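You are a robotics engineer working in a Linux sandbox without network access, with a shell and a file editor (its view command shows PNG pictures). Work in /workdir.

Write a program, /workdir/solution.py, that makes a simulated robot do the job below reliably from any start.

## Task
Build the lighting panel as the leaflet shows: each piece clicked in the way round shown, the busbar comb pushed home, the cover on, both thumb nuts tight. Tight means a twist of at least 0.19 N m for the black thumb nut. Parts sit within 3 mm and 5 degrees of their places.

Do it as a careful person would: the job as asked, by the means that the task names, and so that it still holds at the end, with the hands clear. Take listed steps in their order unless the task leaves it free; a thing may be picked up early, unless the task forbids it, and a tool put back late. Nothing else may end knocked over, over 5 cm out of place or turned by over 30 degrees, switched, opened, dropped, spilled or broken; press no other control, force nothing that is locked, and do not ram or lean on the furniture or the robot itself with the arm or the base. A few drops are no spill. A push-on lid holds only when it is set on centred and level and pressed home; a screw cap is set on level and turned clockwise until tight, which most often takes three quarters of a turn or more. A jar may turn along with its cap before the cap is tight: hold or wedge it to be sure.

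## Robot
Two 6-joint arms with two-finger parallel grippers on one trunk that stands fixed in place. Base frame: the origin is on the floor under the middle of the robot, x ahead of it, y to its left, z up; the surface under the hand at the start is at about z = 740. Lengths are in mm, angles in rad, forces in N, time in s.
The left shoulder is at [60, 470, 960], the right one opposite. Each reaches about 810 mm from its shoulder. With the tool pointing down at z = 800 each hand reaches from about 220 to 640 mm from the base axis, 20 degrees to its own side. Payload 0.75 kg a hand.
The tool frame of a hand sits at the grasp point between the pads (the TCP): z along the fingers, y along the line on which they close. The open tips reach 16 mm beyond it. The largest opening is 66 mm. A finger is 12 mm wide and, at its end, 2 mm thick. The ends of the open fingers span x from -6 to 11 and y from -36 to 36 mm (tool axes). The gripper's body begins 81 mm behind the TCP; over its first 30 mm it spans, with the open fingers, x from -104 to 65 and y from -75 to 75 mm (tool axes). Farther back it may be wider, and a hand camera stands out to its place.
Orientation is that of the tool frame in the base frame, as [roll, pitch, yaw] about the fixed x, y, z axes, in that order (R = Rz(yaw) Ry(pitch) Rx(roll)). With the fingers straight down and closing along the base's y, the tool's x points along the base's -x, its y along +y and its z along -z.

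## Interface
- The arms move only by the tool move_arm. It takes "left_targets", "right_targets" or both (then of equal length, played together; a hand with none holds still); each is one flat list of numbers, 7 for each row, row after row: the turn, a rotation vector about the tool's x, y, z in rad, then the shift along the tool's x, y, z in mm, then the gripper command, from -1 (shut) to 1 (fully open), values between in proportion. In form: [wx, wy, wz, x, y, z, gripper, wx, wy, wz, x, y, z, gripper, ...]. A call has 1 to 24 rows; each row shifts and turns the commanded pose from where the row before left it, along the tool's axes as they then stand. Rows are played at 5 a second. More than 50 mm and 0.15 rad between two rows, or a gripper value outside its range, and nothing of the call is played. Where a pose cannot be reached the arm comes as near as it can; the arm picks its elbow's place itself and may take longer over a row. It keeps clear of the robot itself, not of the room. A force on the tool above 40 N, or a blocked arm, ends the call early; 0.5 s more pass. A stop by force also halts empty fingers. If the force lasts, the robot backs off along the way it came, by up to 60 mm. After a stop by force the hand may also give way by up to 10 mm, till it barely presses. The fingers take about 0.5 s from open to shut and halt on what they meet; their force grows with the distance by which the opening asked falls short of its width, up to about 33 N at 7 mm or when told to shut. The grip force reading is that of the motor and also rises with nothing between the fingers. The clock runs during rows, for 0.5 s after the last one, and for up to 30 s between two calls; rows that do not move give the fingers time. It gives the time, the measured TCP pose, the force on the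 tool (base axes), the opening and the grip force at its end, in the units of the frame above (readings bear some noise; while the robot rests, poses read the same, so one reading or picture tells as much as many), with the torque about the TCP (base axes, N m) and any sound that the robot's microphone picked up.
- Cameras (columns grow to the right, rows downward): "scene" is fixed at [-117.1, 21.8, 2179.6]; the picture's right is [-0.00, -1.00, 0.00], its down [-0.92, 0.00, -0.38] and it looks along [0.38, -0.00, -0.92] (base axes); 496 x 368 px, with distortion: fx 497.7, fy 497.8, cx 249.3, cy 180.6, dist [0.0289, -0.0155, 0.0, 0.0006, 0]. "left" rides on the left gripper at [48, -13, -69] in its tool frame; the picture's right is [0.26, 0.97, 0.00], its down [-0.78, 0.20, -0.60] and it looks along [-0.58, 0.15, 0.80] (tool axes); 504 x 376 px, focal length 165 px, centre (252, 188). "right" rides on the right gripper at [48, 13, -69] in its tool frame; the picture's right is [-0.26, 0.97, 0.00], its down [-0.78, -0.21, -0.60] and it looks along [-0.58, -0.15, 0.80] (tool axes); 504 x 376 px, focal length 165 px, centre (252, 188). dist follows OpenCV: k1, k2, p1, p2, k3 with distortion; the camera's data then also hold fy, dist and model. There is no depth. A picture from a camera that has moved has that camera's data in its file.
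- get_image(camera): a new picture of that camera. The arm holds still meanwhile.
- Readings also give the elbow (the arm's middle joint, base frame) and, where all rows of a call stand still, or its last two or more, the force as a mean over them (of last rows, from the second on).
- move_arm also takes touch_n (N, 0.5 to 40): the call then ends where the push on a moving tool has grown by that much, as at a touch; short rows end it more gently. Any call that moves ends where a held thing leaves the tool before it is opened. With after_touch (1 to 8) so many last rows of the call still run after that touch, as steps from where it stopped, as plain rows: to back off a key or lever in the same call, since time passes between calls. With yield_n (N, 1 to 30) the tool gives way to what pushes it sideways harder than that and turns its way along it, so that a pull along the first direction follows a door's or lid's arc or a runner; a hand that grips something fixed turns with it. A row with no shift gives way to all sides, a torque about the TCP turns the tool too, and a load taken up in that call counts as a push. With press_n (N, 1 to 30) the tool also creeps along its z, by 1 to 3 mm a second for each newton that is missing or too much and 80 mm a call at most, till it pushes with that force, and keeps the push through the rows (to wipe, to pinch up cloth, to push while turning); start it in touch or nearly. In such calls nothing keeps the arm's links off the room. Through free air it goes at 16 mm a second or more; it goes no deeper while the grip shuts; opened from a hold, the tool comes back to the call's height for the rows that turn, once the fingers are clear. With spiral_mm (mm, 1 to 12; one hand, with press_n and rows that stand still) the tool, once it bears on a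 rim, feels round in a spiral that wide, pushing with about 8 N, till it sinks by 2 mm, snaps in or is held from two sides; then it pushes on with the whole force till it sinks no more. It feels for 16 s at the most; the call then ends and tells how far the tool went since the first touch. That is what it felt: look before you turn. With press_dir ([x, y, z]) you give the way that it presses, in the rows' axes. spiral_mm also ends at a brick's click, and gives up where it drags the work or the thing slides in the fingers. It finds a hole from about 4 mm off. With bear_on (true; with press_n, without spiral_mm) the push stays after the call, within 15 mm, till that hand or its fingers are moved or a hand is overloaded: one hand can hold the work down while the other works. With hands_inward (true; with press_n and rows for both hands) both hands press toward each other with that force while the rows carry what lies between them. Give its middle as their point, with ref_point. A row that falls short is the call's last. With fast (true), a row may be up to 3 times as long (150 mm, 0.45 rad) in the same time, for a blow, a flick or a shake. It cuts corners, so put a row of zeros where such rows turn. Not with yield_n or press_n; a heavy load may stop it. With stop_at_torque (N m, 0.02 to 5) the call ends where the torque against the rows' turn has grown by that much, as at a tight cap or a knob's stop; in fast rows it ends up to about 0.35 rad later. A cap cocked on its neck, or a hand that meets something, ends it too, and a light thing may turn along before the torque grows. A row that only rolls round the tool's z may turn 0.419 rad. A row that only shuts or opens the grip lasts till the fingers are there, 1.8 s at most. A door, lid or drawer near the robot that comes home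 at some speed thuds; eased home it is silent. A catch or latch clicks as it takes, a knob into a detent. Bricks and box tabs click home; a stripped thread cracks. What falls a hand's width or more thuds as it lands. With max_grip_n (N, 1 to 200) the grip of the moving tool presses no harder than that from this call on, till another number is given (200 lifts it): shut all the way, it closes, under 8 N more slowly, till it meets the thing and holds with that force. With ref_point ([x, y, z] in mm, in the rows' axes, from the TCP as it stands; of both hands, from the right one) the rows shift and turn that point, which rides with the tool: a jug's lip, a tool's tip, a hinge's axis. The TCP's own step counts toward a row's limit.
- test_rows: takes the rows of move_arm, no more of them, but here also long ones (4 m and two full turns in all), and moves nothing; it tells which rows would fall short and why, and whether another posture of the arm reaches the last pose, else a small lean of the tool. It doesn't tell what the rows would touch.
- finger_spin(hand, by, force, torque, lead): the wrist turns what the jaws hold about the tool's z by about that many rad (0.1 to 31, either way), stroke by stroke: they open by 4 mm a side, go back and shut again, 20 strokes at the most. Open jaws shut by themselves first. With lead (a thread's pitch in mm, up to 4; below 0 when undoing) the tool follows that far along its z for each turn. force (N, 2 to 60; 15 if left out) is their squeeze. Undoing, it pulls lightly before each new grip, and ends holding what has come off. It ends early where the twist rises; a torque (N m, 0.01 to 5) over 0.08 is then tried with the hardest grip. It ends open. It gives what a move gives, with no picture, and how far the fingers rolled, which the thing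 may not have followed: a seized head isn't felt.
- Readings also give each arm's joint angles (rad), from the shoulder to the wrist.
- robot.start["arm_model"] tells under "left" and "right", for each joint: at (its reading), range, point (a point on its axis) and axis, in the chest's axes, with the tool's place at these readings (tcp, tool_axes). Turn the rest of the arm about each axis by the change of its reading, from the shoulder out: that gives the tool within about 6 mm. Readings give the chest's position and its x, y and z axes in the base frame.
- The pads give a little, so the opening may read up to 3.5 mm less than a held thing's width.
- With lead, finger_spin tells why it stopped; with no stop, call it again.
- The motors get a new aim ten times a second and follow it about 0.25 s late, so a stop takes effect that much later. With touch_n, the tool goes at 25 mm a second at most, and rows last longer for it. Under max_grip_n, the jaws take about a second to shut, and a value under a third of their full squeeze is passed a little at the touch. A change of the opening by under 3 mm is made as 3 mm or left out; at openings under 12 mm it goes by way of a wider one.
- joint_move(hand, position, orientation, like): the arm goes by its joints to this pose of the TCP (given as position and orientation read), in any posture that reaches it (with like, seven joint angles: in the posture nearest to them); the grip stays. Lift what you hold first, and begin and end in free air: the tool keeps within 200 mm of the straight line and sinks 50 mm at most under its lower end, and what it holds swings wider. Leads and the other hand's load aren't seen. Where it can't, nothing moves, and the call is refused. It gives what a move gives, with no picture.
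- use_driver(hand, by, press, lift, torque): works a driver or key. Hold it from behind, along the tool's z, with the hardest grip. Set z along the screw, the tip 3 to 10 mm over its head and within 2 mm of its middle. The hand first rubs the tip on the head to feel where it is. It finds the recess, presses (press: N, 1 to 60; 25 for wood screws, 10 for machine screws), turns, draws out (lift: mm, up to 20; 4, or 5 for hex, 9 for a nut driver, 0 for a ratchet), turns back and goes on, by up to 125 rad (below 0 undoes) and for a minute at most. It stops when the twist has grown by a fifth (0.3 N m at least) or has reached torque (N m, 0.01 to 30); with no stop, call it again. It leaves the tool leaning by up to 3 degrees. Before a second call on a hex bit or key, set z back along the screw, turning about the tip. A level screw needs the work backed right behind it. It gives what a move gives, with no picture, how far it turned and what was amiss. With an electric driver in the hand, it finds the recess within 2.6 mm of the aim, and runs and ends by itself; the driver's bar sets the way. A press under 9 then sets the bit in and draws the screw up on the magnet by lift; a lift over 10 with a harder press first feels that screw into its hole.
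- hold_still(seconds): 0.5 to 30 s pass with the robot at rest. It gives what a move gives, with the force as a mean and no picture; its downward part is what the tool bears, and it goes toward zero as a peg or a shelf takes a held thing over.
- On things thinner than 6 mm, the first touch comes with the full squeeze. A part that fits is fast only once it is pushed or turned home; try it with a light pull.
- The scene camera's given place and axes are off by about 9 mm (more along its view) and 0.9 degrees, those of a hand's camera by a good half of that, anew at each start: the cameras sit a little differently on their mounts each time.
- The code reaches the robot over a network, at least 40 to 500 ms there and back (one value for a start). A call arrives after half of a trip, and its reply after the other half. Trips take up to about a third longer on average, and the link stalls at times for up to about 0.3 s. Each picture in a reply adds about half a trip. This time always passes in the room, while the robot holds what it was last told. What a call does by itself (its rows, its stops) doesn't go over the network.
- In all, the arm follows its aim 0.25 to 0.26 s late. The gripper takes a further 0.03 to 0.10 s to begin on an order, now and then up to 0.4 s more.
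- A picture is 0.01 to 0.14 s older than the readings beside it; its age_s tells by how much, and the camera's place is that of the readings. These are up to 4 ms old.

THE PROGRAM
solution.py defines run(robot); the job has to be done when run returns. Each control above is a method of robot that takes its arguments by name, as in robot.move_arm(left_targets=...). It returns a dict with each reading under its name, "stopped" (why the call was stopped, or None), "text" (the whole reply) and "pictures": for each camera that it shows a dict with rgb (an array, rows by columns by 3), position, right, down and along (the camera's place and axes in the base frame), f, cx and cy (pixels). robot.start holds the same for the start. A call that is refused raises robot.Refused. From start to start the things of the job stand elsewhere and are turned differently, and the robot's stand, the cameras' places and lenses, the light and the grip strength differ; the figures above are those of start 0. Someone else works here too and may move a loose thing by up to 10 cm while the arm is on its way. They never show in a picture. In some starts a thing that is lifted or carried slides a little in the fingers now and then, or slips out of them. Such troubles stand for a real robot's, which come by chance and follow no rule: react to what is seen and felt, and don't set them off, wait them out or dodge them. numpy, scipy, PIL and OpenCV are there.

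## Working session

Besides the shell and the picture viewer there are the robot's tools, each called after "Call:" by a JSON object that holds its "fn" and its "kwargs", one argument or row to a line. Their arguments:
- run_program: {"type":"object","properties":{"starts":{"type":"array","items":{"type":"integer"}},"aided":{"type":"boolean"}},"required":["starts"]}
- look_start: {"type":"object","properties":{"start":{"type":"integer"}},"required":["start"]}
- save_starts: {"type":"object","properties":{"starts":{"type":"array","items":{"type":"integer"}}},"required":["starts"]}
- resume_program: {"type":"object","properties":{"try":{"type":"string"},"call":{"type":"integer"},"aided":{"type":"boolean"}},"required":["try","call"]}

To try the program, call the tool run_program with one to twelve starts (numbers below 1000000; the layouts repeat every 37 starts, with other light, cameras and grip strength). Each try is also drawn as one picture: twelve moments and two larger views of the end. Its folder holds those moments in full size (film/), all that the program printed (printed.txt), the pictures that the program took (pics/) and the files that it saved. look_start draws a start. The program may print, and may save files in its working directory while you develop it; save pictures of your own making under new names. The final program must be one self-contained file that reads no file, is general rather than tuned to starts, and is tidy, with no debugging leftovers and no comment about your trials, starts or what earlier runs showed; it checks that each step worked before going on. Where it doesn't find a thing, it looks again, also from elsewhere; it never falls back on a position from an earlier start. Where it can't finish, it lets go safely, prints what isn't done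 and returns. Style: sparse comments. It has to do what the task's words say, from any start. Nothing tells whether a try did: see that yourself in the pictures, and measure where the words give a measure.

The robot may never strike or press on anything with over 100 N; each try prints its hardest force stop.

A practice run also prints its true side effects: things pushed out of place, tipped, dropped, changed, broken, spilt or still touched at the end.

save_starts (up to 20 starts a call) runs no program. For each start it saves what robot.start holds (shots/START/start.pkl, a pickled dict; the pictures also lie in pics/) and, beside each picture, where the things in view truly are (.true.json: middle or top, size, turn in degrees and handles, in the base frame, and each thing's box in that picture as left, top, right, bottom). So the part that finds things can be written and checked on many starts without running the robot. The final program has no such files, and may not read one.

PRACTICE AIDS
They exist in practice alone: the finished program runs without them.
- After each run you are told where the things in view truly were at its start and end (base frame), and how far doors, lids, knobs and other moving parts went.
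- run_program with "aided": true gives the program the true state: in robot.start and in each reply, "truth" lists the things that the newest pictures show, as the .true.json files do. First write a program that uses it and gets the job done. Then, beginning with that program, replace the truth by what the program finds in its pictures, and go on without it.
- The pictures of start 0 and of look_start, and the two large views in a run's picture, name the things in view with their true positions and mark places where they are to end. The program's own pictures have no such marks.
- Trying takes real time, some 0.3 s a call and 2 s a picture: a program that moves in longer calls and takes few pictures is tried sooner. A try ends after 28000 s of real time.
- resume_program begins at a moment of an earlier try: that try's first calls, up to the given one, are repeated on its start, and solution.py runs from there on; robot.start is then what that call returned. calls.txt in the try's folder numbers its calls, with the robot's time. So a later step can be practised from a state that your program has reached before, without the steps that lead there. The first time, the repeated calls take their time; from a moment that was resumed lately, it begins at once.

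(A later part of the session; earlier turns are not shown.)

```bash
cd /workdir && ls && ls src tools && wc -l src/*.py
```

```text
__pycache__
base0.pkl
body.pkl
build.sh
core.py
core_050.py
core_051.py
dev0.py
devlog.py
final.py
final_049.py
fing.pkl
gt.pkl
hues.pkl
lay2.pkl
layouts.pkl
params.pkl
params0.pkl
pics
runs
shots
solution.py
src
src_ctx10
src_ctx7
start0
sv4.pkl
tools
v
src:
10_geom.py
20_shape.py
30_parts.py
40_view.py
45_hand.py
50_arm.py
60_sight.py
65_find.py
70_bench.py
80_plan.py
90_job.py
92_fit.py

tools:
aims.py
b35.py
base0.py
base2.py
bases.py
body.py
body2.py
body3.py
calls.py
comb2.py
crop.py
ctl.py
det1.py
det2.py
det3.py
dial.py
drift.py
driver.py
ed.py
far.py
feat.py
fing0.py
fing1.py
fit2.py
fit3.py
fit4.py
fitbase.py
fitparts.py
gt.py
held1.py
held2.py
held3.py
held4.py
held5.py
held6.py
hue.py
lag.py
lag2.py
lag3.py
lead.py
leaf.py
leaf2.py
leaf3.py
leaf4.py
lim.py
lost6.py
lost6b.py
mklay.py
mklay2.py
mont.py
n35.py
nut1.py
nutplan.py
plan1.py
plan2.py
plan3.py
plan4.py
plan5.py
plan6.py
plan7.py
plot.py
pm.py
pv.py
rel.py
release.py
replay.py
resid.py
shots.py
st.py
stiff.py
stiff2.py
stop1.py
sv.py
sv1.py
sv2.py
sv3.py
sv4.py
sv5.py
sv6.py
sweep1.py
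t1.py
t2.py
tr.py
up.py
verify.py
views.py
vw.py
z1.py
z2.py
z3.py
z4.py
z5.py
z6.py
z7.py
z8.py
    93 src/10_geom.py
   119 src/20_shape.py
   115 src/30_parts.py
   216 src/40_view.py
    96 src/45_hand.py
   291 src/50_arm.py
   103 src/60_sight.py
   265 src/65_find.py
   368 src/70_bench.py
   252 src/80_plan.py
   238 src/90_job.py
   426 src/92_fit.py
  2582 total
```

```bash
cd /workdir && cat src/50_arm.py src/70_bench.py src/80_plan.py
```

```text
# ---------------------------------------------------------------- arms

UPPER, FORE, WRIST, CRANK = 300.0, 300.0, 199.8, 59.55
LOW = np.array([-2.6, -1.6, 0.24, -2.9, 0.13, -2.9])
HIGH = np.array([2.6, 1.175, 2.9, 2.9, 2.13, 2.9])
STIFFNESS = np.array([73, 260, 225, 54, 65, 22]) * 1000


def about_y(a):
    c, s, o = np.cos(a), np.sin(a), np.zeros_like(a)
    return np.stack([c, o, s, o, o + 1, o, -s, o, c], -1).reshape(*np.shape(a), 3, 3)


def about_z(a):
    c, s, o = np.cos(a), np.sin(a), np.zeros_like(a)
    return np.stack([c, -s, o, s, c, o, o, o, o + 1], -1).reshape(*np.shape(a), 3, 3)


def forward(shoulder, q):
    """Tool poses for rows of joint angles."""
    q = np.moveaxis(np.asarray(q, float), -1, 0)
    upper = about_z(q[0]) @ about_y(q[1])
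    fore = upper @ about_y(q[2])
    M = np.zeros((*q.shape[1:], 4, 4))
    M[..., :3, :3] = fore @ about_z(q[3]) @ about_y(q[4]) @ about_z(q[5])
    M[..., :3, 3] = shoulder + upper @ [CRANK, 0, UPPER] + fore[..., 2] * FORE + M[..., :3, 2] * WRIST
    M[..., 3, 3] = 1
    return M


def inverse(shoulder, M):
    """Joint angles for tool poses, elbow up, and the distance from the shoulder to the wrist."""
    w = M[..., :3, 3] - WRIST * M[..., :3, 2] - shoulder
    span, upper, bend = np.linalg.norm(w, axis=-1), np.hypot(CRANK, UPPER), np.arctan2(CRANK, UPPER)
    waist = np.arctan2(w[..., 1], w[..., 0])
    elbow = np.arccos(np.clip((span ** 2 - upper ** 2 - FORE ** 2) / (2 * upper * FORE), -1, 1))
    lean = np.arctan2(np.hypot(w[..., 0], w[..., 1]), w[..., 2]) - np.arctan2(FORE * np.sin(elbow), upper + FORE * np.cos(elbow))
    R = np.swapaxes(about_z(waist) @ about_y(lean + elbow), -1, -2) @ M[..., :3, :3]
    return np.stack([waist, lean - bend, elbow + bend, np.arctan2(R[..., 1, 2], R[..., 0, 2]),
                     np.arccos(np.clip(R[..., 2, 2], -1, 1)), np.arctan2(R[..., 2, 1], -R[..., 2, 0])], -1), span


def between(A, B, step=8.0, turn=0.05):
    """Poses along the straight way from A to B, without A."""
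    t = gap(A, B)
    n = int(max(norm(t[:3]) / step, norm(t[3:]) / turn)) + 1
    return np.array([twisted(A, t * k / n, A[:3, 3]) for k in range(1, n + 1)])


def off_stand(M):
    """Room between the hand and the plate that the arms stand on."""
    balls = np.array([(0, -35, 0, 15), (0, 35, 0, 15), (0, -55, -70, 27), (0, 55, -70, 27), (42, 0, -85, 33),
                      (-80, 0, -117, 34), (0, 0, -190, 42)])
    return ((spanned(M, balls[:, :3])[..., ::2] - [165, 847]).max(-1) - balls[:, 3]).min(-1)


class Trouble(Exception):
    """A step did not work out."""


class Changed(Trouble):
    """Things are not as the plan took them to be."""


class Arm:
    """One arm. Poses and angles are true ones, that is readings plus offset; read and aim are in the motors' terms."""

    def __init__(self, robot, hand, listen):
        self.robot, self.hand, self.listen = robot, hand, listen
        self.side = 1 if hand == 'left' else -1
        self.shoulder = np.array([60.0, 470.0 * self.side, 960.0])
        self.offset, self.root = np.zeros(6), self.shoulder
        self.note(robot.start)
        self.aim, self.grip, self.adrift, self.played = self.commanded(self.read), 1.0, True, 0
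        self.learnt, self.known = np.zeros((2, 6)), np.zeros((2, 6), bool)
        self.load = self.hold = self.taken = self.span = self.misfit = None
        self.home = np.array([-1.6 * self.side, -0.4, 1.8, 0, 1.7, 0])

    def note(self, reply):
        h = self.hand
        if h + '_position' in reply:
            self.told = frame(Rotation.from_euler('xyz', reply[h + '_orientation']).as_matrix(), reply[h + '_position'])
            self.read = inverse(self.shoulder, self.told)[0]
            self.width = reply.get(h + '_width', getattr(self, 'width', 66.0))
            self.force = np.array(reply.get(h + '_ft_force', np.zeros(3)))

    @property
    def q(self):
        return self.read + self.offset

    @property
    def pose(self):
        return self.place(self.q)

    @property
    def away(self):
        return np.abs(self.q - self.home).max() > 0.05

    @property
    def emptied(self):
        return self.load is not None and not self.span[0] < self.width < self.span[1]

    def place(self, q):
        return forward(self.root, q)

    def solve(self, M):
        return inverse(self.root, M)[0]

    def hide(self, view):
        """Marks the pixels that this arm covers."""
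        q, tool = self.q, self.pose
        elbow = self.root + about_z(q[0]) @ about_y(q[1]) @ [CRANK, 0, UPPER]
        joints = [self.root - Z * 130, self.root, elbow, *apply(tool, [Z * -WRIST, Z * -100, Z * 15])]
        radii = np.array([100, 65, 65, 55, 110, 50])
        s = np.arange(0, 5.01, 0.125)
        balls = np.array([np.interp(s, range(6), c) for c in np.transpose(joints)]).T - view.pose[:3, 3]
        rays = view.rays(np.mgrid[3:view.size[1]:6, 3:view.size[0]:6].reshape(2, -1)[::-1].T)
        along = np.maximum(rays @ balls.T, 0) / np.linalg.norm(rays, axis=1)[:, None]
        covered = ((balls ** 2).sum(1) - along ** 2 < np.interp(s, range(6), radii) ** 2).any(1)
        view.hidden |= cv2.resize(np.uint8(covered).reshape(len(range(3, view.size[1], 6)), -1), view.hidden.shape[::-1])

    def room(self, M):
        """How far the poses lie within the arm's reach and joint ranges, roughly in mm."""
        q, span = inverse(self.root, M)
        q = q - self.offset
        ranges = (np.minimum(q - LOW, HIGH - q) * [100, 300, 300, 100, 100, 100]).min(-1)
        return np.min([ranges, 601 - span, span - 200, off_stand(M)], axis=0)

    def raised(self, q, rise):
        """These joint angles with the wrist lifted, drawn in where the reach ends."""
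        if not rise:
            return q
        M = shifted(self.place(q), Z * rise)
        wrist = M[:3, 3] - WRIST * M[:3, 2] - self.root
        level = min(norm(wrist[:2]), np.sqrt(max(598 ** 2 - wrist[2] ** 2, 0)))
        M[:2, 3] += unit(wrist[:2]) * level - wrist[:2]
        lifted = self.solve(M)
        return np.clip(lifted if np.abs(lifted - q).max() < 1 else np.r_[lifted[:3], q[3:]], LOW + self.offset, HIGH + self.offset)

    def commanded(self, angles):
        return forward(self.shoulder, angles)

    def lead(self, angles, way):
        """By how much the aim must lead joints that travel this way (-1 to 1), for their friction and sag."""
        fore = about_y(angles[1] + angles[2])
        axes = np.array([fore[:, 2], (fore @ about_z(angles[3]))[:, 1]])
        tool = fore @ about_z(angles[3]) @ about_y(angles[4])[:, 2]
        reach = np.sin(angles[1] + 0.2) + fore[0, 2] + 0.5 * tool[0]
        sag = np.r_[0, 0.1 + 0.66 * reach, 0.52, axes @ np.cross(Z, tool) * [0.4, 0.25] - [0, 0.08], 0]
        band = np.array([0.2, 0.2 + 0.28 * reach, 0.34, 0.1, 0.1, 0.24])
        return (band * way - sag) * DEG + self.learnt[0] * (1 - way) / 2 + self.learnt[1] * (1 + way) / 2

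    def learn(self, travel):
        """Notes the lag of joints that have just travelled, or that lag more than was thought possible."""
        lag = inverse(self.shoulder, self.aim)[0] - self.read
        for k, way in enumerate(BOTH):
            news = np.clip(lag - self.lead(self.read, way * np.ones(6)), -0.012, 0.012)
            shown = (travel * way > 0) | (news * way > 0)
            self.learnt[k] += news * shown * np.where(self.known[k], 0.6, 1)
            self.learnt[1 - k] += news * shown * ~self.known.any(0)
            self.known[k] |= shown

    def rows(self, aims):
        rows, A = [], self.aim
        for goal in aims:
            for B in between(A, goal, 48, 0.145):
                step = np.r_[rotvec(A[:3, :3].T @ B[:3, :3]), (B - A)[:3, 3] @ A[:3, :3]]
                rows.append(([*np.where(np.abs(step) < 1e-9, 0, step), self.grip], B))
                A = B
        return rows

    def play(self, aims, rest=3, **options):
        """Plays commanded poses and lets the joints come to rest."""
        rows = self.rows([*aims, *[aims[-1]] * rest])
        for k in range(0, len(rows), 24):
            some, before = rows[k:k + 24], self.aim
            reply = self.robot.move_arm(**{self.hand + '_targets': [float(v) for row, _ in some for v in row]}, **options)
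            self.listen(reply)
            self.aim, self.played = some[-1][1], self.played + sum(any(row[:6]) for row, _ in some)
            why = reply['stopped'] or ('out of reach' if 'out of reach' in reply['text'] else None)
            if why:
                way = np.concatenate([between(A, B, 0.5) for A, B in itertools.pairwise([before] + [B for _, B in some])])
                on_line = way[np.linalg.norm(way[:, :3, 3] - self.told[:3, 3], axis=1).argmin()]
                self.aim, self.adrift = on_line if 'line' in why else self.told, True
                if 'left the tool' in why:
                    self.span = 0, 0
                if not self.emptied:
                    raise Trouble('the %s arm was stopped: %s' % (self.hand, why))
            if self.emptied:
                raise Changed('the %s slipped' % self.load.kind.name)

    def follow(self, path, pace=1.0, force=np.zeros(3), **options):
        """Travels through these joint angles, easing in and out; the fingertips may push with a force meanwhile."""
        self.learnt[:], self.known[:] = 0, False
        path = np.vstack([self.q, path]) - self.offset
        path = np.vstack([np.linspace(a, b, 2 + int(np.abs(b - a).max() / 0.02))[:-1] for a, b in itertools.pairwise(path)] + [path[-1]])
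        poses = self.commanded(path)
        cost = np.maximum(np.linalg.norm(np.diff(poses[:, :3, 3], axis=0), axis=1) / 36,
                          np.linalg.norm(np.diff(poses[:, :3, :3], axis=0), axis=(1, 2)) / 0.17)
        along = np.r_[0, np.cumsum(cost + 1e-9)] / pace
        marks = [along[-1]]
        while True:
            step = min(1.0, 0.15 + 0.8 * (along[-1] - marks[-1]), 0.3 + 0.5 * marks[-1])
            if marks[-1] - step < 0.05:
                break
            marks.append(marks[-1] - step)
        stops = np.array([np.interp(marks[::-1], along, joint) for joint in path.T]).T
        way, last, aims = np.zeros(6), self.read, []
        for angles in stops:
            moved = np.abs(angles - last) > 0.1 * DEG
            way, last = np.where(moved, np.sign(angles - last), way), np.where(moved, angles, last)
            aims.append(angles + self.lead(angles, way) + self.winding(angles + self.offset, TIP, force))
        self.play(self.commanded(aims), **options)
        self.learn(way * (np.abs(path[-1] - path[max(0, len(path) - 8)]) > DEG))

    def nudge(self, goal, point, **options):
        """One plain shift that takes a point of the tool to the goal, allowing for the play of the joints."""
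        before, aim = self.read, self.aim
        low, high = self.lead(before, -np.ones(6)), self.lead(before, np.ones(6))
        for _ in range(90):
            angles = inverse(self.shoulder, aim)[0]
            miss = goal - apply(self.place(np.clip(before, angles - high, angles - low) + self.offset), point)
            if norm(miss) < 0.15:
                break
            aim = shifted(aim, unit(miss) * max(0.2, 0.5 * norm(miss)))
        self.play(between(self.aim, aim, 12), **options)
        self.learn((self.read - before) * (np.abs(self.read - before) > 0.12 * DEG))

    def settle(self, M, point=(0, 0, 0), within=(1.0, 1.0, 1.0), tries=5, **options):
        """Steps until a point that rides with the tool is in place."""
        goal = apply(M, point)
        for _ in range(tries):
            if norm((goal - apply(self.pose, point)) / within) < 1:
                break
            self.nudge(goal, point, **options)

    def square(self, M, point):
        """Turns the tool about one of its points to the attitude of M, if it has strayed from that."""
        turn = gap(self.pose, M) * np.repeat([0, 1], 3)
        if norm(turn) > 1.5 * DEG:
            self.play([twisted(self.aim, turn, apply(self.aim, point))], rest=1)

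    def winding(self, q, point, force):
        J = (self.place(q + np.eye(6) * 1e-5) - self.place(q)) @ np.r_[point, 1] * 1e5
        return np.asarray(force) @ J[:, :3].T / STIFFNESS

    def bear(self, M, point, forces, **options):
        """Winds the soft joints up so that a point of the tool, held at M, pushes with these forces in turn."""
        q, windings = self.solve(M) - self.offset, self.winding(self.solve(M), point, forces)
        self.learnt[:], self.known[:] = 0, False
        self.play(self.commanded([q + self.lead(q, np.clip(w / (0.1 * DEG), -1, 1)) + w for w in windings]), **options)

    def relax(self):
        """Unwinds the joints where they stand."""
        self.bear(self.pose, TIP, [np.zeros(3)], rest=1)

    def line(self, M, pace=0.5, **options):
        self.follow(self.solve(between(self.pose, M)), pace, **options)

    def push(self, shift, step=10, **options):
        """Shifts the commanded pose as it stands."""
        self.play(between(self.aim, shifted(self.aim, shift), step), **options)

    def jaws(self, width, **options):
        self.grip = float(np.clip(width / 33 - 1, -1, 1))
        self.play([self.aim], **options)

    def roll(self, by, step=0.2):
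        """Rolls about the tool's z and gives the torque against it at the end."""
        n = int(abs(by) / step) + 1
        rows = [0, 0, float(by) / n, 0, 0, 0, self.grip] * n + [0, 0, 0, 0, 0, 0, self.grip] * 2
        reply = self.robot.move_arm(**{self.hand + '_targets': rows})
        self.listen(reply)
        self.aim, self.played = self.aim @ frame(rot(Z * by)), self.played + n
        if reply['stopped']:
            self.aim, self.adrift = self.told, True
            raise Trouble('the %s arm was stopped: %s' % (self.hand, reply['stopped']))
        return -self.told[:3, 2] @ reply[self.hand + '_torque']

    def anchor(self):
        """Makes the commanded pose, which strays a little with each row, a known one again; for free air only."""
        if self.adrift or self.played > 100 and not self.load:
            q = self.raised(self.q, 3) - self.offset
            M = self.commanded(q + self.lead(q, np.zeros(6)))
            like = np.array([q[0], q[1], 0, q[2], q[3], q[4], q[5]]) * [-self.side, 1, 1, 1, -self.side, 1, -self.side]
            with contextlib.suppress(self.robot.Refused):
                self.listen(self.robot.joint_move(hand=self.hand, position=M[:3, 3].tolist(), like=like.tolist(),
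                                                  orientation=Rotation.from_matrix(M[:3, :3]).as_euler('xyz').tolist()))
                self.aim, self.adrift, self.played = M, False, 0


# ---------------------------------------------------------------- what is on the bench

def clearance(pts, berth, things, floor=TABLE):
    """For each row of points, the least room left to the things and the bench, up to 20 mm."""
    room = np.minimum(pts[..., 2] - floor, 20 + berth)
    lo, hi = pts.min((0, 1)) - 20, pts.max((0, 1)) + 20
    for shape, pose in things:
        box = apply(pose, shape.corners)
< truncated lines 300-670 >
... """The ways to hold a kind of part: tool poses in its frame, with their widths, openings and costs."""

    def __init__(self, kind, arms):
        rows = []
        for middle, axis, half, penalty in kind.faces:
            y, (u, v) = np.eye(3)[axis], np.delete(np.eye(3), axis, 0)
            width = 2.0 * half[axis]
            for a in np.arange(0, 360, 15 if penalty else 5 if kind is NUT else 10) * DEG:
                z = np.cos(a) * u + np.sin(a) * v
                inside = np.array(half) - 1.8 - 5 * np.abs(np.cross(y, z))
                deepest = min(13.0, *(inside / np.abs(z + 1e-9))[np.abs(z) > 0.3])
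                for flip in BOTH:
                    R = np.c_[np.cross(flip * y, z), flip * y, z]
                    depths = np.arange(deepest, min(deepest, 0) - 0.1, -1.0)
                    G = np.array([frame(R, middle + d * z - R @ (TIP * [kind is not NUT, 1, 1])) for d in depths])
                    pts = spanned(G, hand_points(width + 4))
                    good = np.flatnonzero(clearance(pts, BERTH * 0.6, [(kind.shape, np.eye(4))], -1e3) > 1.2)
                    rows += [(G[k], width, min(66.0, width + 14), penalty + 0.06 * max(0, 9 - depths[k])) for k in good[:5:4]]
        self.kind = kind
        self.pose, self.width, self.opening, self.cost = (np.array(column) for column in zip(*rows))
        self.hand = np.array([apply(G, hand_points(w)) for G, w in zip(self.pose, self.opening)])
        self.askew = np.zeros(len(rows))
        self.passing, self.pitches = self.handovers(*arms)

    def including(self, G):
        """A copy with the present grasp as a last one, which costs more the further it is from a proper one."""
        away = np.linalg.norm(self.pose[:, :3, 3] - G[:3, 3], axis=1) + 35 * np.linalg.norm(self.pose[:, :3, :3] - G[:3, :3], axis=(1, 2))
        more, k = copy.copy(self), np.r_[np.arange(len(away)), away.argmin()]
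        for name in ('pose', 'width', 'opening', 'cost', 'hand', 'askew'):
            setattr(more, name, getattr(self, name)[k])
        more.passing, more.pitches = self.passing[k][:, k], self.pitches[k][:, k]
        more.askew[-1] = ASKEW * (away.min() > 12 or G[:3, 1] @ more.pose[-1, :3, 1] < np.cos(7 * DEG))
        more.pose[-1], more.hand[-1], more.cost[-1] = G, apply(G, hand_points(more.opening[-1])), np.inf
        return more

    def meeting(self, left, right, pitch):
        """Poses in the air in which the two hands can hold the part by these grasps."""
        a, b = self.pose[left], self.pose[right]
        across = b[:, :3, 2] - a[:, :3, 2]
        across /= np.linalg.norm(across, axis=1)[:, None]
        ahead = a[:, :3, 2] + b[:, :3, 2] + 1e-3 * a[:, :3, 0]
        ahead -= across * (ahead * across).sum(1)[:, None]
        ahead /= np.linalg.norm(ahead, axis=1)[:, None]
        M = np.tile(np.eye(4), (len(a), 1, 1))
        M[:, :3, :3] = rot(Y * pitch) @ np.stack([ahead, across, np.cross(ahead, across)], axis=1)
        M[:, :3, 3] = np.array([380.0, 0, 950]) - M[:, :3, :3] @ self.kind.shape.centre
        return M

    def handovers(self, left_arm, right_arm):
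        """Cost and pitch of a handover for each left and right grasp."""
        n = len(self.pose)
        fingers = [np.array([np.c_[on_finger(BALLS[:, :3], w, s), BALLS[:, 3]] for w in self.opening]) for s in BOTH]
        balls = np.concatenate([*fingers, np.tile(PALM_BALLS, (n, 1, 1))], axis=1)
        centres, radii = spanned(self.pose, balls[..., :3]).astype(np.float32), balls[0, :, 3]
        cost, pitches = np.full((n, n), np.inf), np.zeros((n, n))
        for i in range(n * (self.kind is not COVER)):
            j = np.flatnonzero(self.pose[:, :3, 2] @ self.pose[i, :3, 2] < 0.3)
            squares = (centres[j] ** 2).sum(2)[..., None] + (centres[i] ** 2).sum(1) - 2 * centres[j] @ centres[i].T
            room = (np.sqrt(np.maximum(squares, 0)) - radii[:, None] - radii).min((1, 2))
            cost[i, j] = np.where(room > 6, np.exp(-room / 15) * 1.5 + 5 * (self.kind in (COMB, NUT)), np.inf)
        left, right = np.nonzero(np.isfinite(cost))
        options = np.array([0.6, 1.1, 1.55])
        ease = np.array([effort(left_arm, M @ self.pose[left], 0.1, spare=12) + effort(right_arm, M @ self.pose[right], 0.1, spare=12)
                         for M in (self.meeting(left, right, pitch) for pitch in options)])
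        cost[left, right] += ease.min(0)
        pitches[left, right] = options[ease.argmin(0)]
        return cost, pitches


def effort(arm, M, lean=0.6, rise=25, spare=2.0):
    """Cost of working at these tool poses; infinite where the arm cannot get there and away."""
    behind, above = M.copy(), M.copy()
    behind[..., :3, 3] -= 45 * M[..., :3, 2]
    above[..., 2, 3] += rise
    room = arm.room(M)
    fine = (room > spare) & (arm.room(behind) > spare - 4) & (arm.room(above) > spare - 3)
    tilt = np.arccos(np.clip(-M[..., 2, 2], -1, 1))
    return np.where(fine, lean * (tilt / (45 * DEG)) ** 2 + (0.6 + 2 * lean * lean) * np.exp(-np.maximum(room, 0) / 14), np.inf)


def can_press(arm, M):
    """Whether the shoulder has the travel left that a firm push needs."""
    return (arm.solve(M) - arm.offset)[..., 1] < HIGH[1] - 0.02


def sweep_room(M, sweep, things):
    """The room that fingers, open round a nut, have when rolled both ways from these poses."""
    return np.min([clearance(spanned(M @ frame(rot(Z * s * sweep)), hand_points(34)), 0.0, things) for s in BOTH], axis=0)


class Plan:
    """The cheapest chain of picks, set-downs and handovers that brings a part to its seat; move is the first of them."""

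    def __init__(self, bench, thing, grasps, seat, failures=()):
        self.bench, self.thing, self.arms, self.things = bench, thing, list(bench.arms.values()), bench.scenery(thing)
        self.holder = next((a for a, arm in enumerate(self.arms) if arm.load is thing), None)
        g = self.grasps = grasps if self.holder is None else grasps.including(inv(self.arms[self.holder].hold))
        self.slack = np.isinf(g.cost) * 2.5
        self.seats = [seat @ turn for turn in thing.kind.turns[::12 if thing.kind is NUT else 1]]
        seated = np.array([[self.seating(arm, seat) for seat in self.seats] for arm in self.arms])
        self.seat_of, self.seated = seated.argmin(1), seated.min(1) + g.askew
        self.shunned = {what: np.zeros_like(self.seated) for what in ('take', 'set', 'pass', 'fit')}
        for what, arm, G in filter(None, failures):
            self.shunned[what][self.arms.index(arm)] += 3.0 * (np.linalg.norm(g.pose[:, :3, :3] - G[:3, :3], axis=(1, 2)) < 0.3)
        self.seated += self.shunned['fit']
        self.spots, self.staged, self.checked = [], np.zeros((0, *self.seated.shape)), set()
        if self.holder is None:
            self.first, self.starts = self.taking(thing.pose)
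        else:
            self.first = np.full(self.seated.shape, np.inf)
            self.first[self.holder, -1] = 0
        if (self.first + self.seated).min() >= REGRASP + 1 + self.first.min() + self.seated.min() < np.inf:
            self.stage()
        while self.solve():
            pass

    def tight(self, cost, M, pts):
        """Adds a cost for little room round the hand, where there is a cost."""
        k = np.flatnonzero(np.isfinite(cost))
        if len(k):
            pts = pts(k)
            room = np.minimum(*[clearance(pts - d * M[k, None, :3, 2], BERTH, self.things) for d in (0, 22)])
            cost[k] += np.where(room + self.slack[k] > 0.9, np.exp(-np.maximum(room, 0) / 3), np.inf)
        return cost

    def seating(self, arm, seat):
        g, kind = self.grasps, self.thing.kind
        M = seat @ g.pose
        cost = effort(arm, M, 1.2, kind.rise, 4 - 1.5 * self.slack)
        lean = np.arccos(np.clip(-g.pose[:, 2, 2], -1, 1))
        cost[(lean > kind.lean + 2 * DEG * self.slack) | (np.abs(g.pose[:, 1, 1]) < 0.9) | ~can_press(arm, M)] = np.inf
        if kind is NUT:
            cost += (lean / (5 * DEG)) ** 2 + np.where(np.abs(arm.solve(M) - arm.offset)[:, 5] < 2.54, 0, np.inf)
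            cost += np.maximum(3 - sweep_room(M, SWEEP, self.things[:1]), 0) / 3
        return self.tight(cost, M, lambda k: spanned(M[k], np.array([hand_points(w + 5) for w in g.width[k]])))

    def taking(self, pose, coarse=1):
        """For each arm and grasp, the cost of taking the part at this pose, and the pose; a nut may be taken any way round."""
        g, kind = self.grasps, self.thing.kind
        poses = np.array([pose @ turn for turn in kind.turns[:12 if kind is NUT else 1:coarse]])
        costs = np.array([[self.tight(effort(arm, P @ g.pose) + g.cost + self.shunned['take'][a], P @ g.pose, lambda k: apply(P, g.hand[k]))
                           for a, arm in enumerate(self.arms)] for P in poses])
        return costs.min(0), poses[costs.argmin(0)]

    def dragging(self, ways):
        """Arm, tool pose and shift for drawing the part to a better place, and the first of these ways that will do:
        true for the fingertips behind the part, false for on its top."""
        thing, options = self.thing, []
        body = apply(thing.pose, thing.kind.skin)
        for a, far in itertools.product(np.arange(0, 360, 30) * DEG, (25, 50, 80, 120)):
            shift = far * np.array([np.cos(a), np.sin(a), 0])
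            room = clearance(body + np.linspace(0, 1, 2 + far // 8)[:, None, None] * shift, 0.0, self.things, 0)
            reach = min(norm((thing.middle + shift - arm.root)[:2]) for arm in self.arms)
            inside = self.bench.within(thing.middle + shift) > min(self.bench.within(thing.middle), 20)
            if inside and room.min() > min(room[0] - 0.5, 3):
                taking = min(self.taking(shifted(thing.pose, shift), 3)[0].min(), 6)
                options.append((taking + max(reach - 600, 0) / 25 - room[-1] / 8 + far / 60, shift))
        options.sort(key=lambda option: option[0])
        tops = Relief([(thing.shape, thing.pose)], thing.middle, thing.shape.radius + 6).places
        flat = (tops[..., 2] - cv2.erode(tops[..., 2], np.ones((6, 6))) < 4) & (tops[..., 2] > body[:, 2].min() + 5)
        tops = tops[::3, ::3][flat[::3, ::3]]
        tops = tops[np.argsort(np.linalg.norm(tops - thing.middle, axis=1))[:30]]
        foot, lengths = np.r_[thing.middle[:2], body[:, 2].min() + 1], np.arange(8, thing.shape.radius + 30, 3)
        for (_, shift), hooked in itertools.product(options[:8], ways):
            best = self.drawing(foot - np.outer(lengths, unit(shift)) if hooked else tops, shift, 2.5 if hooked else 0.5)
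            if best:
                return *best, shift, hooked
        return None

    def drawing(self, spots, shift, berth):
        """The arm and tool pose that best draw the shut fingertips from one of these spots by a shift."""
        thing, Rs, found = self.thing, attitudes((0, 15, 30, 40, 50)), []
        toes = np.array([R @ TIP - Z * 5 * abs(R[2, 0]) for R in Rs])
        M = np.array([frame(R, spot - toe) for spot in spots for R, toe in zip(Rs, toes)]).reshape(-1, 4, 4)
        ends = M + np.outer(np.r_[shift, 0], [0, 0, 0, 1])
        off = np.repeat(np.linalg.norm((spots - thing.middle)[:, :2], axis=1), len(Rs))
        for arm in self.arms:
            cost = effort(arm, M) + effort(arm, ends) + off / 10 + 2 * np.abs(M[:, 2, 1])
            for k in np.argsort(cost)[:min(1500, np.isfinite(cost).sum())]:
                hand = apply(shifted(M[k], Z * 3), hand_points(0))
                if (clearance(hand[None], BERTH, [(thing.shape, thing.pose)], -1e3)[0] > berth
                        and clearance(hand + np.linspace(0, 1, 7)[:, None, None] * shift, BERTH, self.things).min() > 2):
                    found.append((cost[k], arm, M[k]))
                    break
        return found and min(found, key=lambda option: option[0])[1:]

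    def stage(self):
        """Poses at free places, with the cost of each grasp there; neighbours are checked when one is chosen."""
        g, kind = self.grasps, self.thing.kind
        spots, costs = [], []
        places = self.bench.free_places(self.thing)
        for R in kind.rests:
            low = (apply(kind.resting(R, np.zeros(2)), g.hand)[..., 2] - TABLE - BERTH).min(1) + self.slack
            k = np.flatnonzero(low > 1.2)
            M = np.array([kind.resting(rot(Z * a * DEG) @ R, p, p[2]) for p, _ in places for a in range(0, 360, 30)]).reshape(-1, 4, 4)
            cost = np.full((len(M), 2, len(g.pose)), np.inf)
            for a, arm in enumerate(self.arms):
                cost[:, a, k] = (effort(arm, M[:, None] @ g.pose[k], spare=8 - 2 * self.slack[k]) + np.exp(-low[k] / 3)
                                 + np.repeat([c for _, c in places], 12)[:, None])
            spots.append(M)
            costs.append(cost)
        self.spots, self.staged = np.concatenate(spots), np.concatenate(costs)

    def solve(self):
        """Finds the cheapest chain; true if it uses a place that had yet to be checked, so that it must be found anew."""
        g = self.grasps
        passing = np.array([g.passing, g.passing.T]) + g.askew[:, None] + self.shunned['pass'][::-1, None]
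        levels = [(self.seated, None, None, None)]
        for _ in range(4):
            value = levels[-1][0]
            down = self.staged + (self.staged + value + g.cost).min((1, 2))[:, None, None]
            over = passing + (value + g.cost)[::-1, None]
            options = np.array([value, down.min(0, initial=np.inf) + REGRASP + self.shunned['set'], over.min(2) + HANDOVER])
            levels.append((options.min(0), options.argmin(0), down, over))
        total = self.first + levels[-1][0]
        self.cost, self.moves, used = total.min(), [], set()
        if self.cost == np.inf:
            return False
        a, k = np.unravel_index(total.argmin(), total.shape)
        if self.holder is None:
            self.moves.append(('take', self.arms[a], k, self.starts[a, k]))
        for (value, *_), (_, choice, down, over) in reversed(list(itertools.pairwise(levels))):
            if choice[a, k] == 1:
                s = down[:, a, k].argmin()
                self.moves.append(('set', self.arms[a], k, self.spots[s]))
                used.add((s, a))
                a, k = np.unravel_index((self.staged[s] + value + g.cost).argmin(), value.shape)
                self.moves.append(('take', self.arms[a], k, self.spots[s]))
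                used.add((s, a))
            elif choice[a, k] == 2:
                other = over[a, k].argmin()
                left, right = (other, k) if a else (k, other)
                a, k = 1 - a, other
                self.moves.append(('pass', self.arms[a], k, g.meeting([left], [right], g.pitches[left, right])[0]))
        self.moves.append(('fit', self.arms[a], k, self.seats[self.seat_of[a, k]]))
        used -= self.checked
        for s, a in used:
            self.tight(self.staged[s, a], self.spots[s] @ g.pose, lambda k: apply(self.spots[s], g.hand[k]))
        self.checked |= used
        return bool(used)
```

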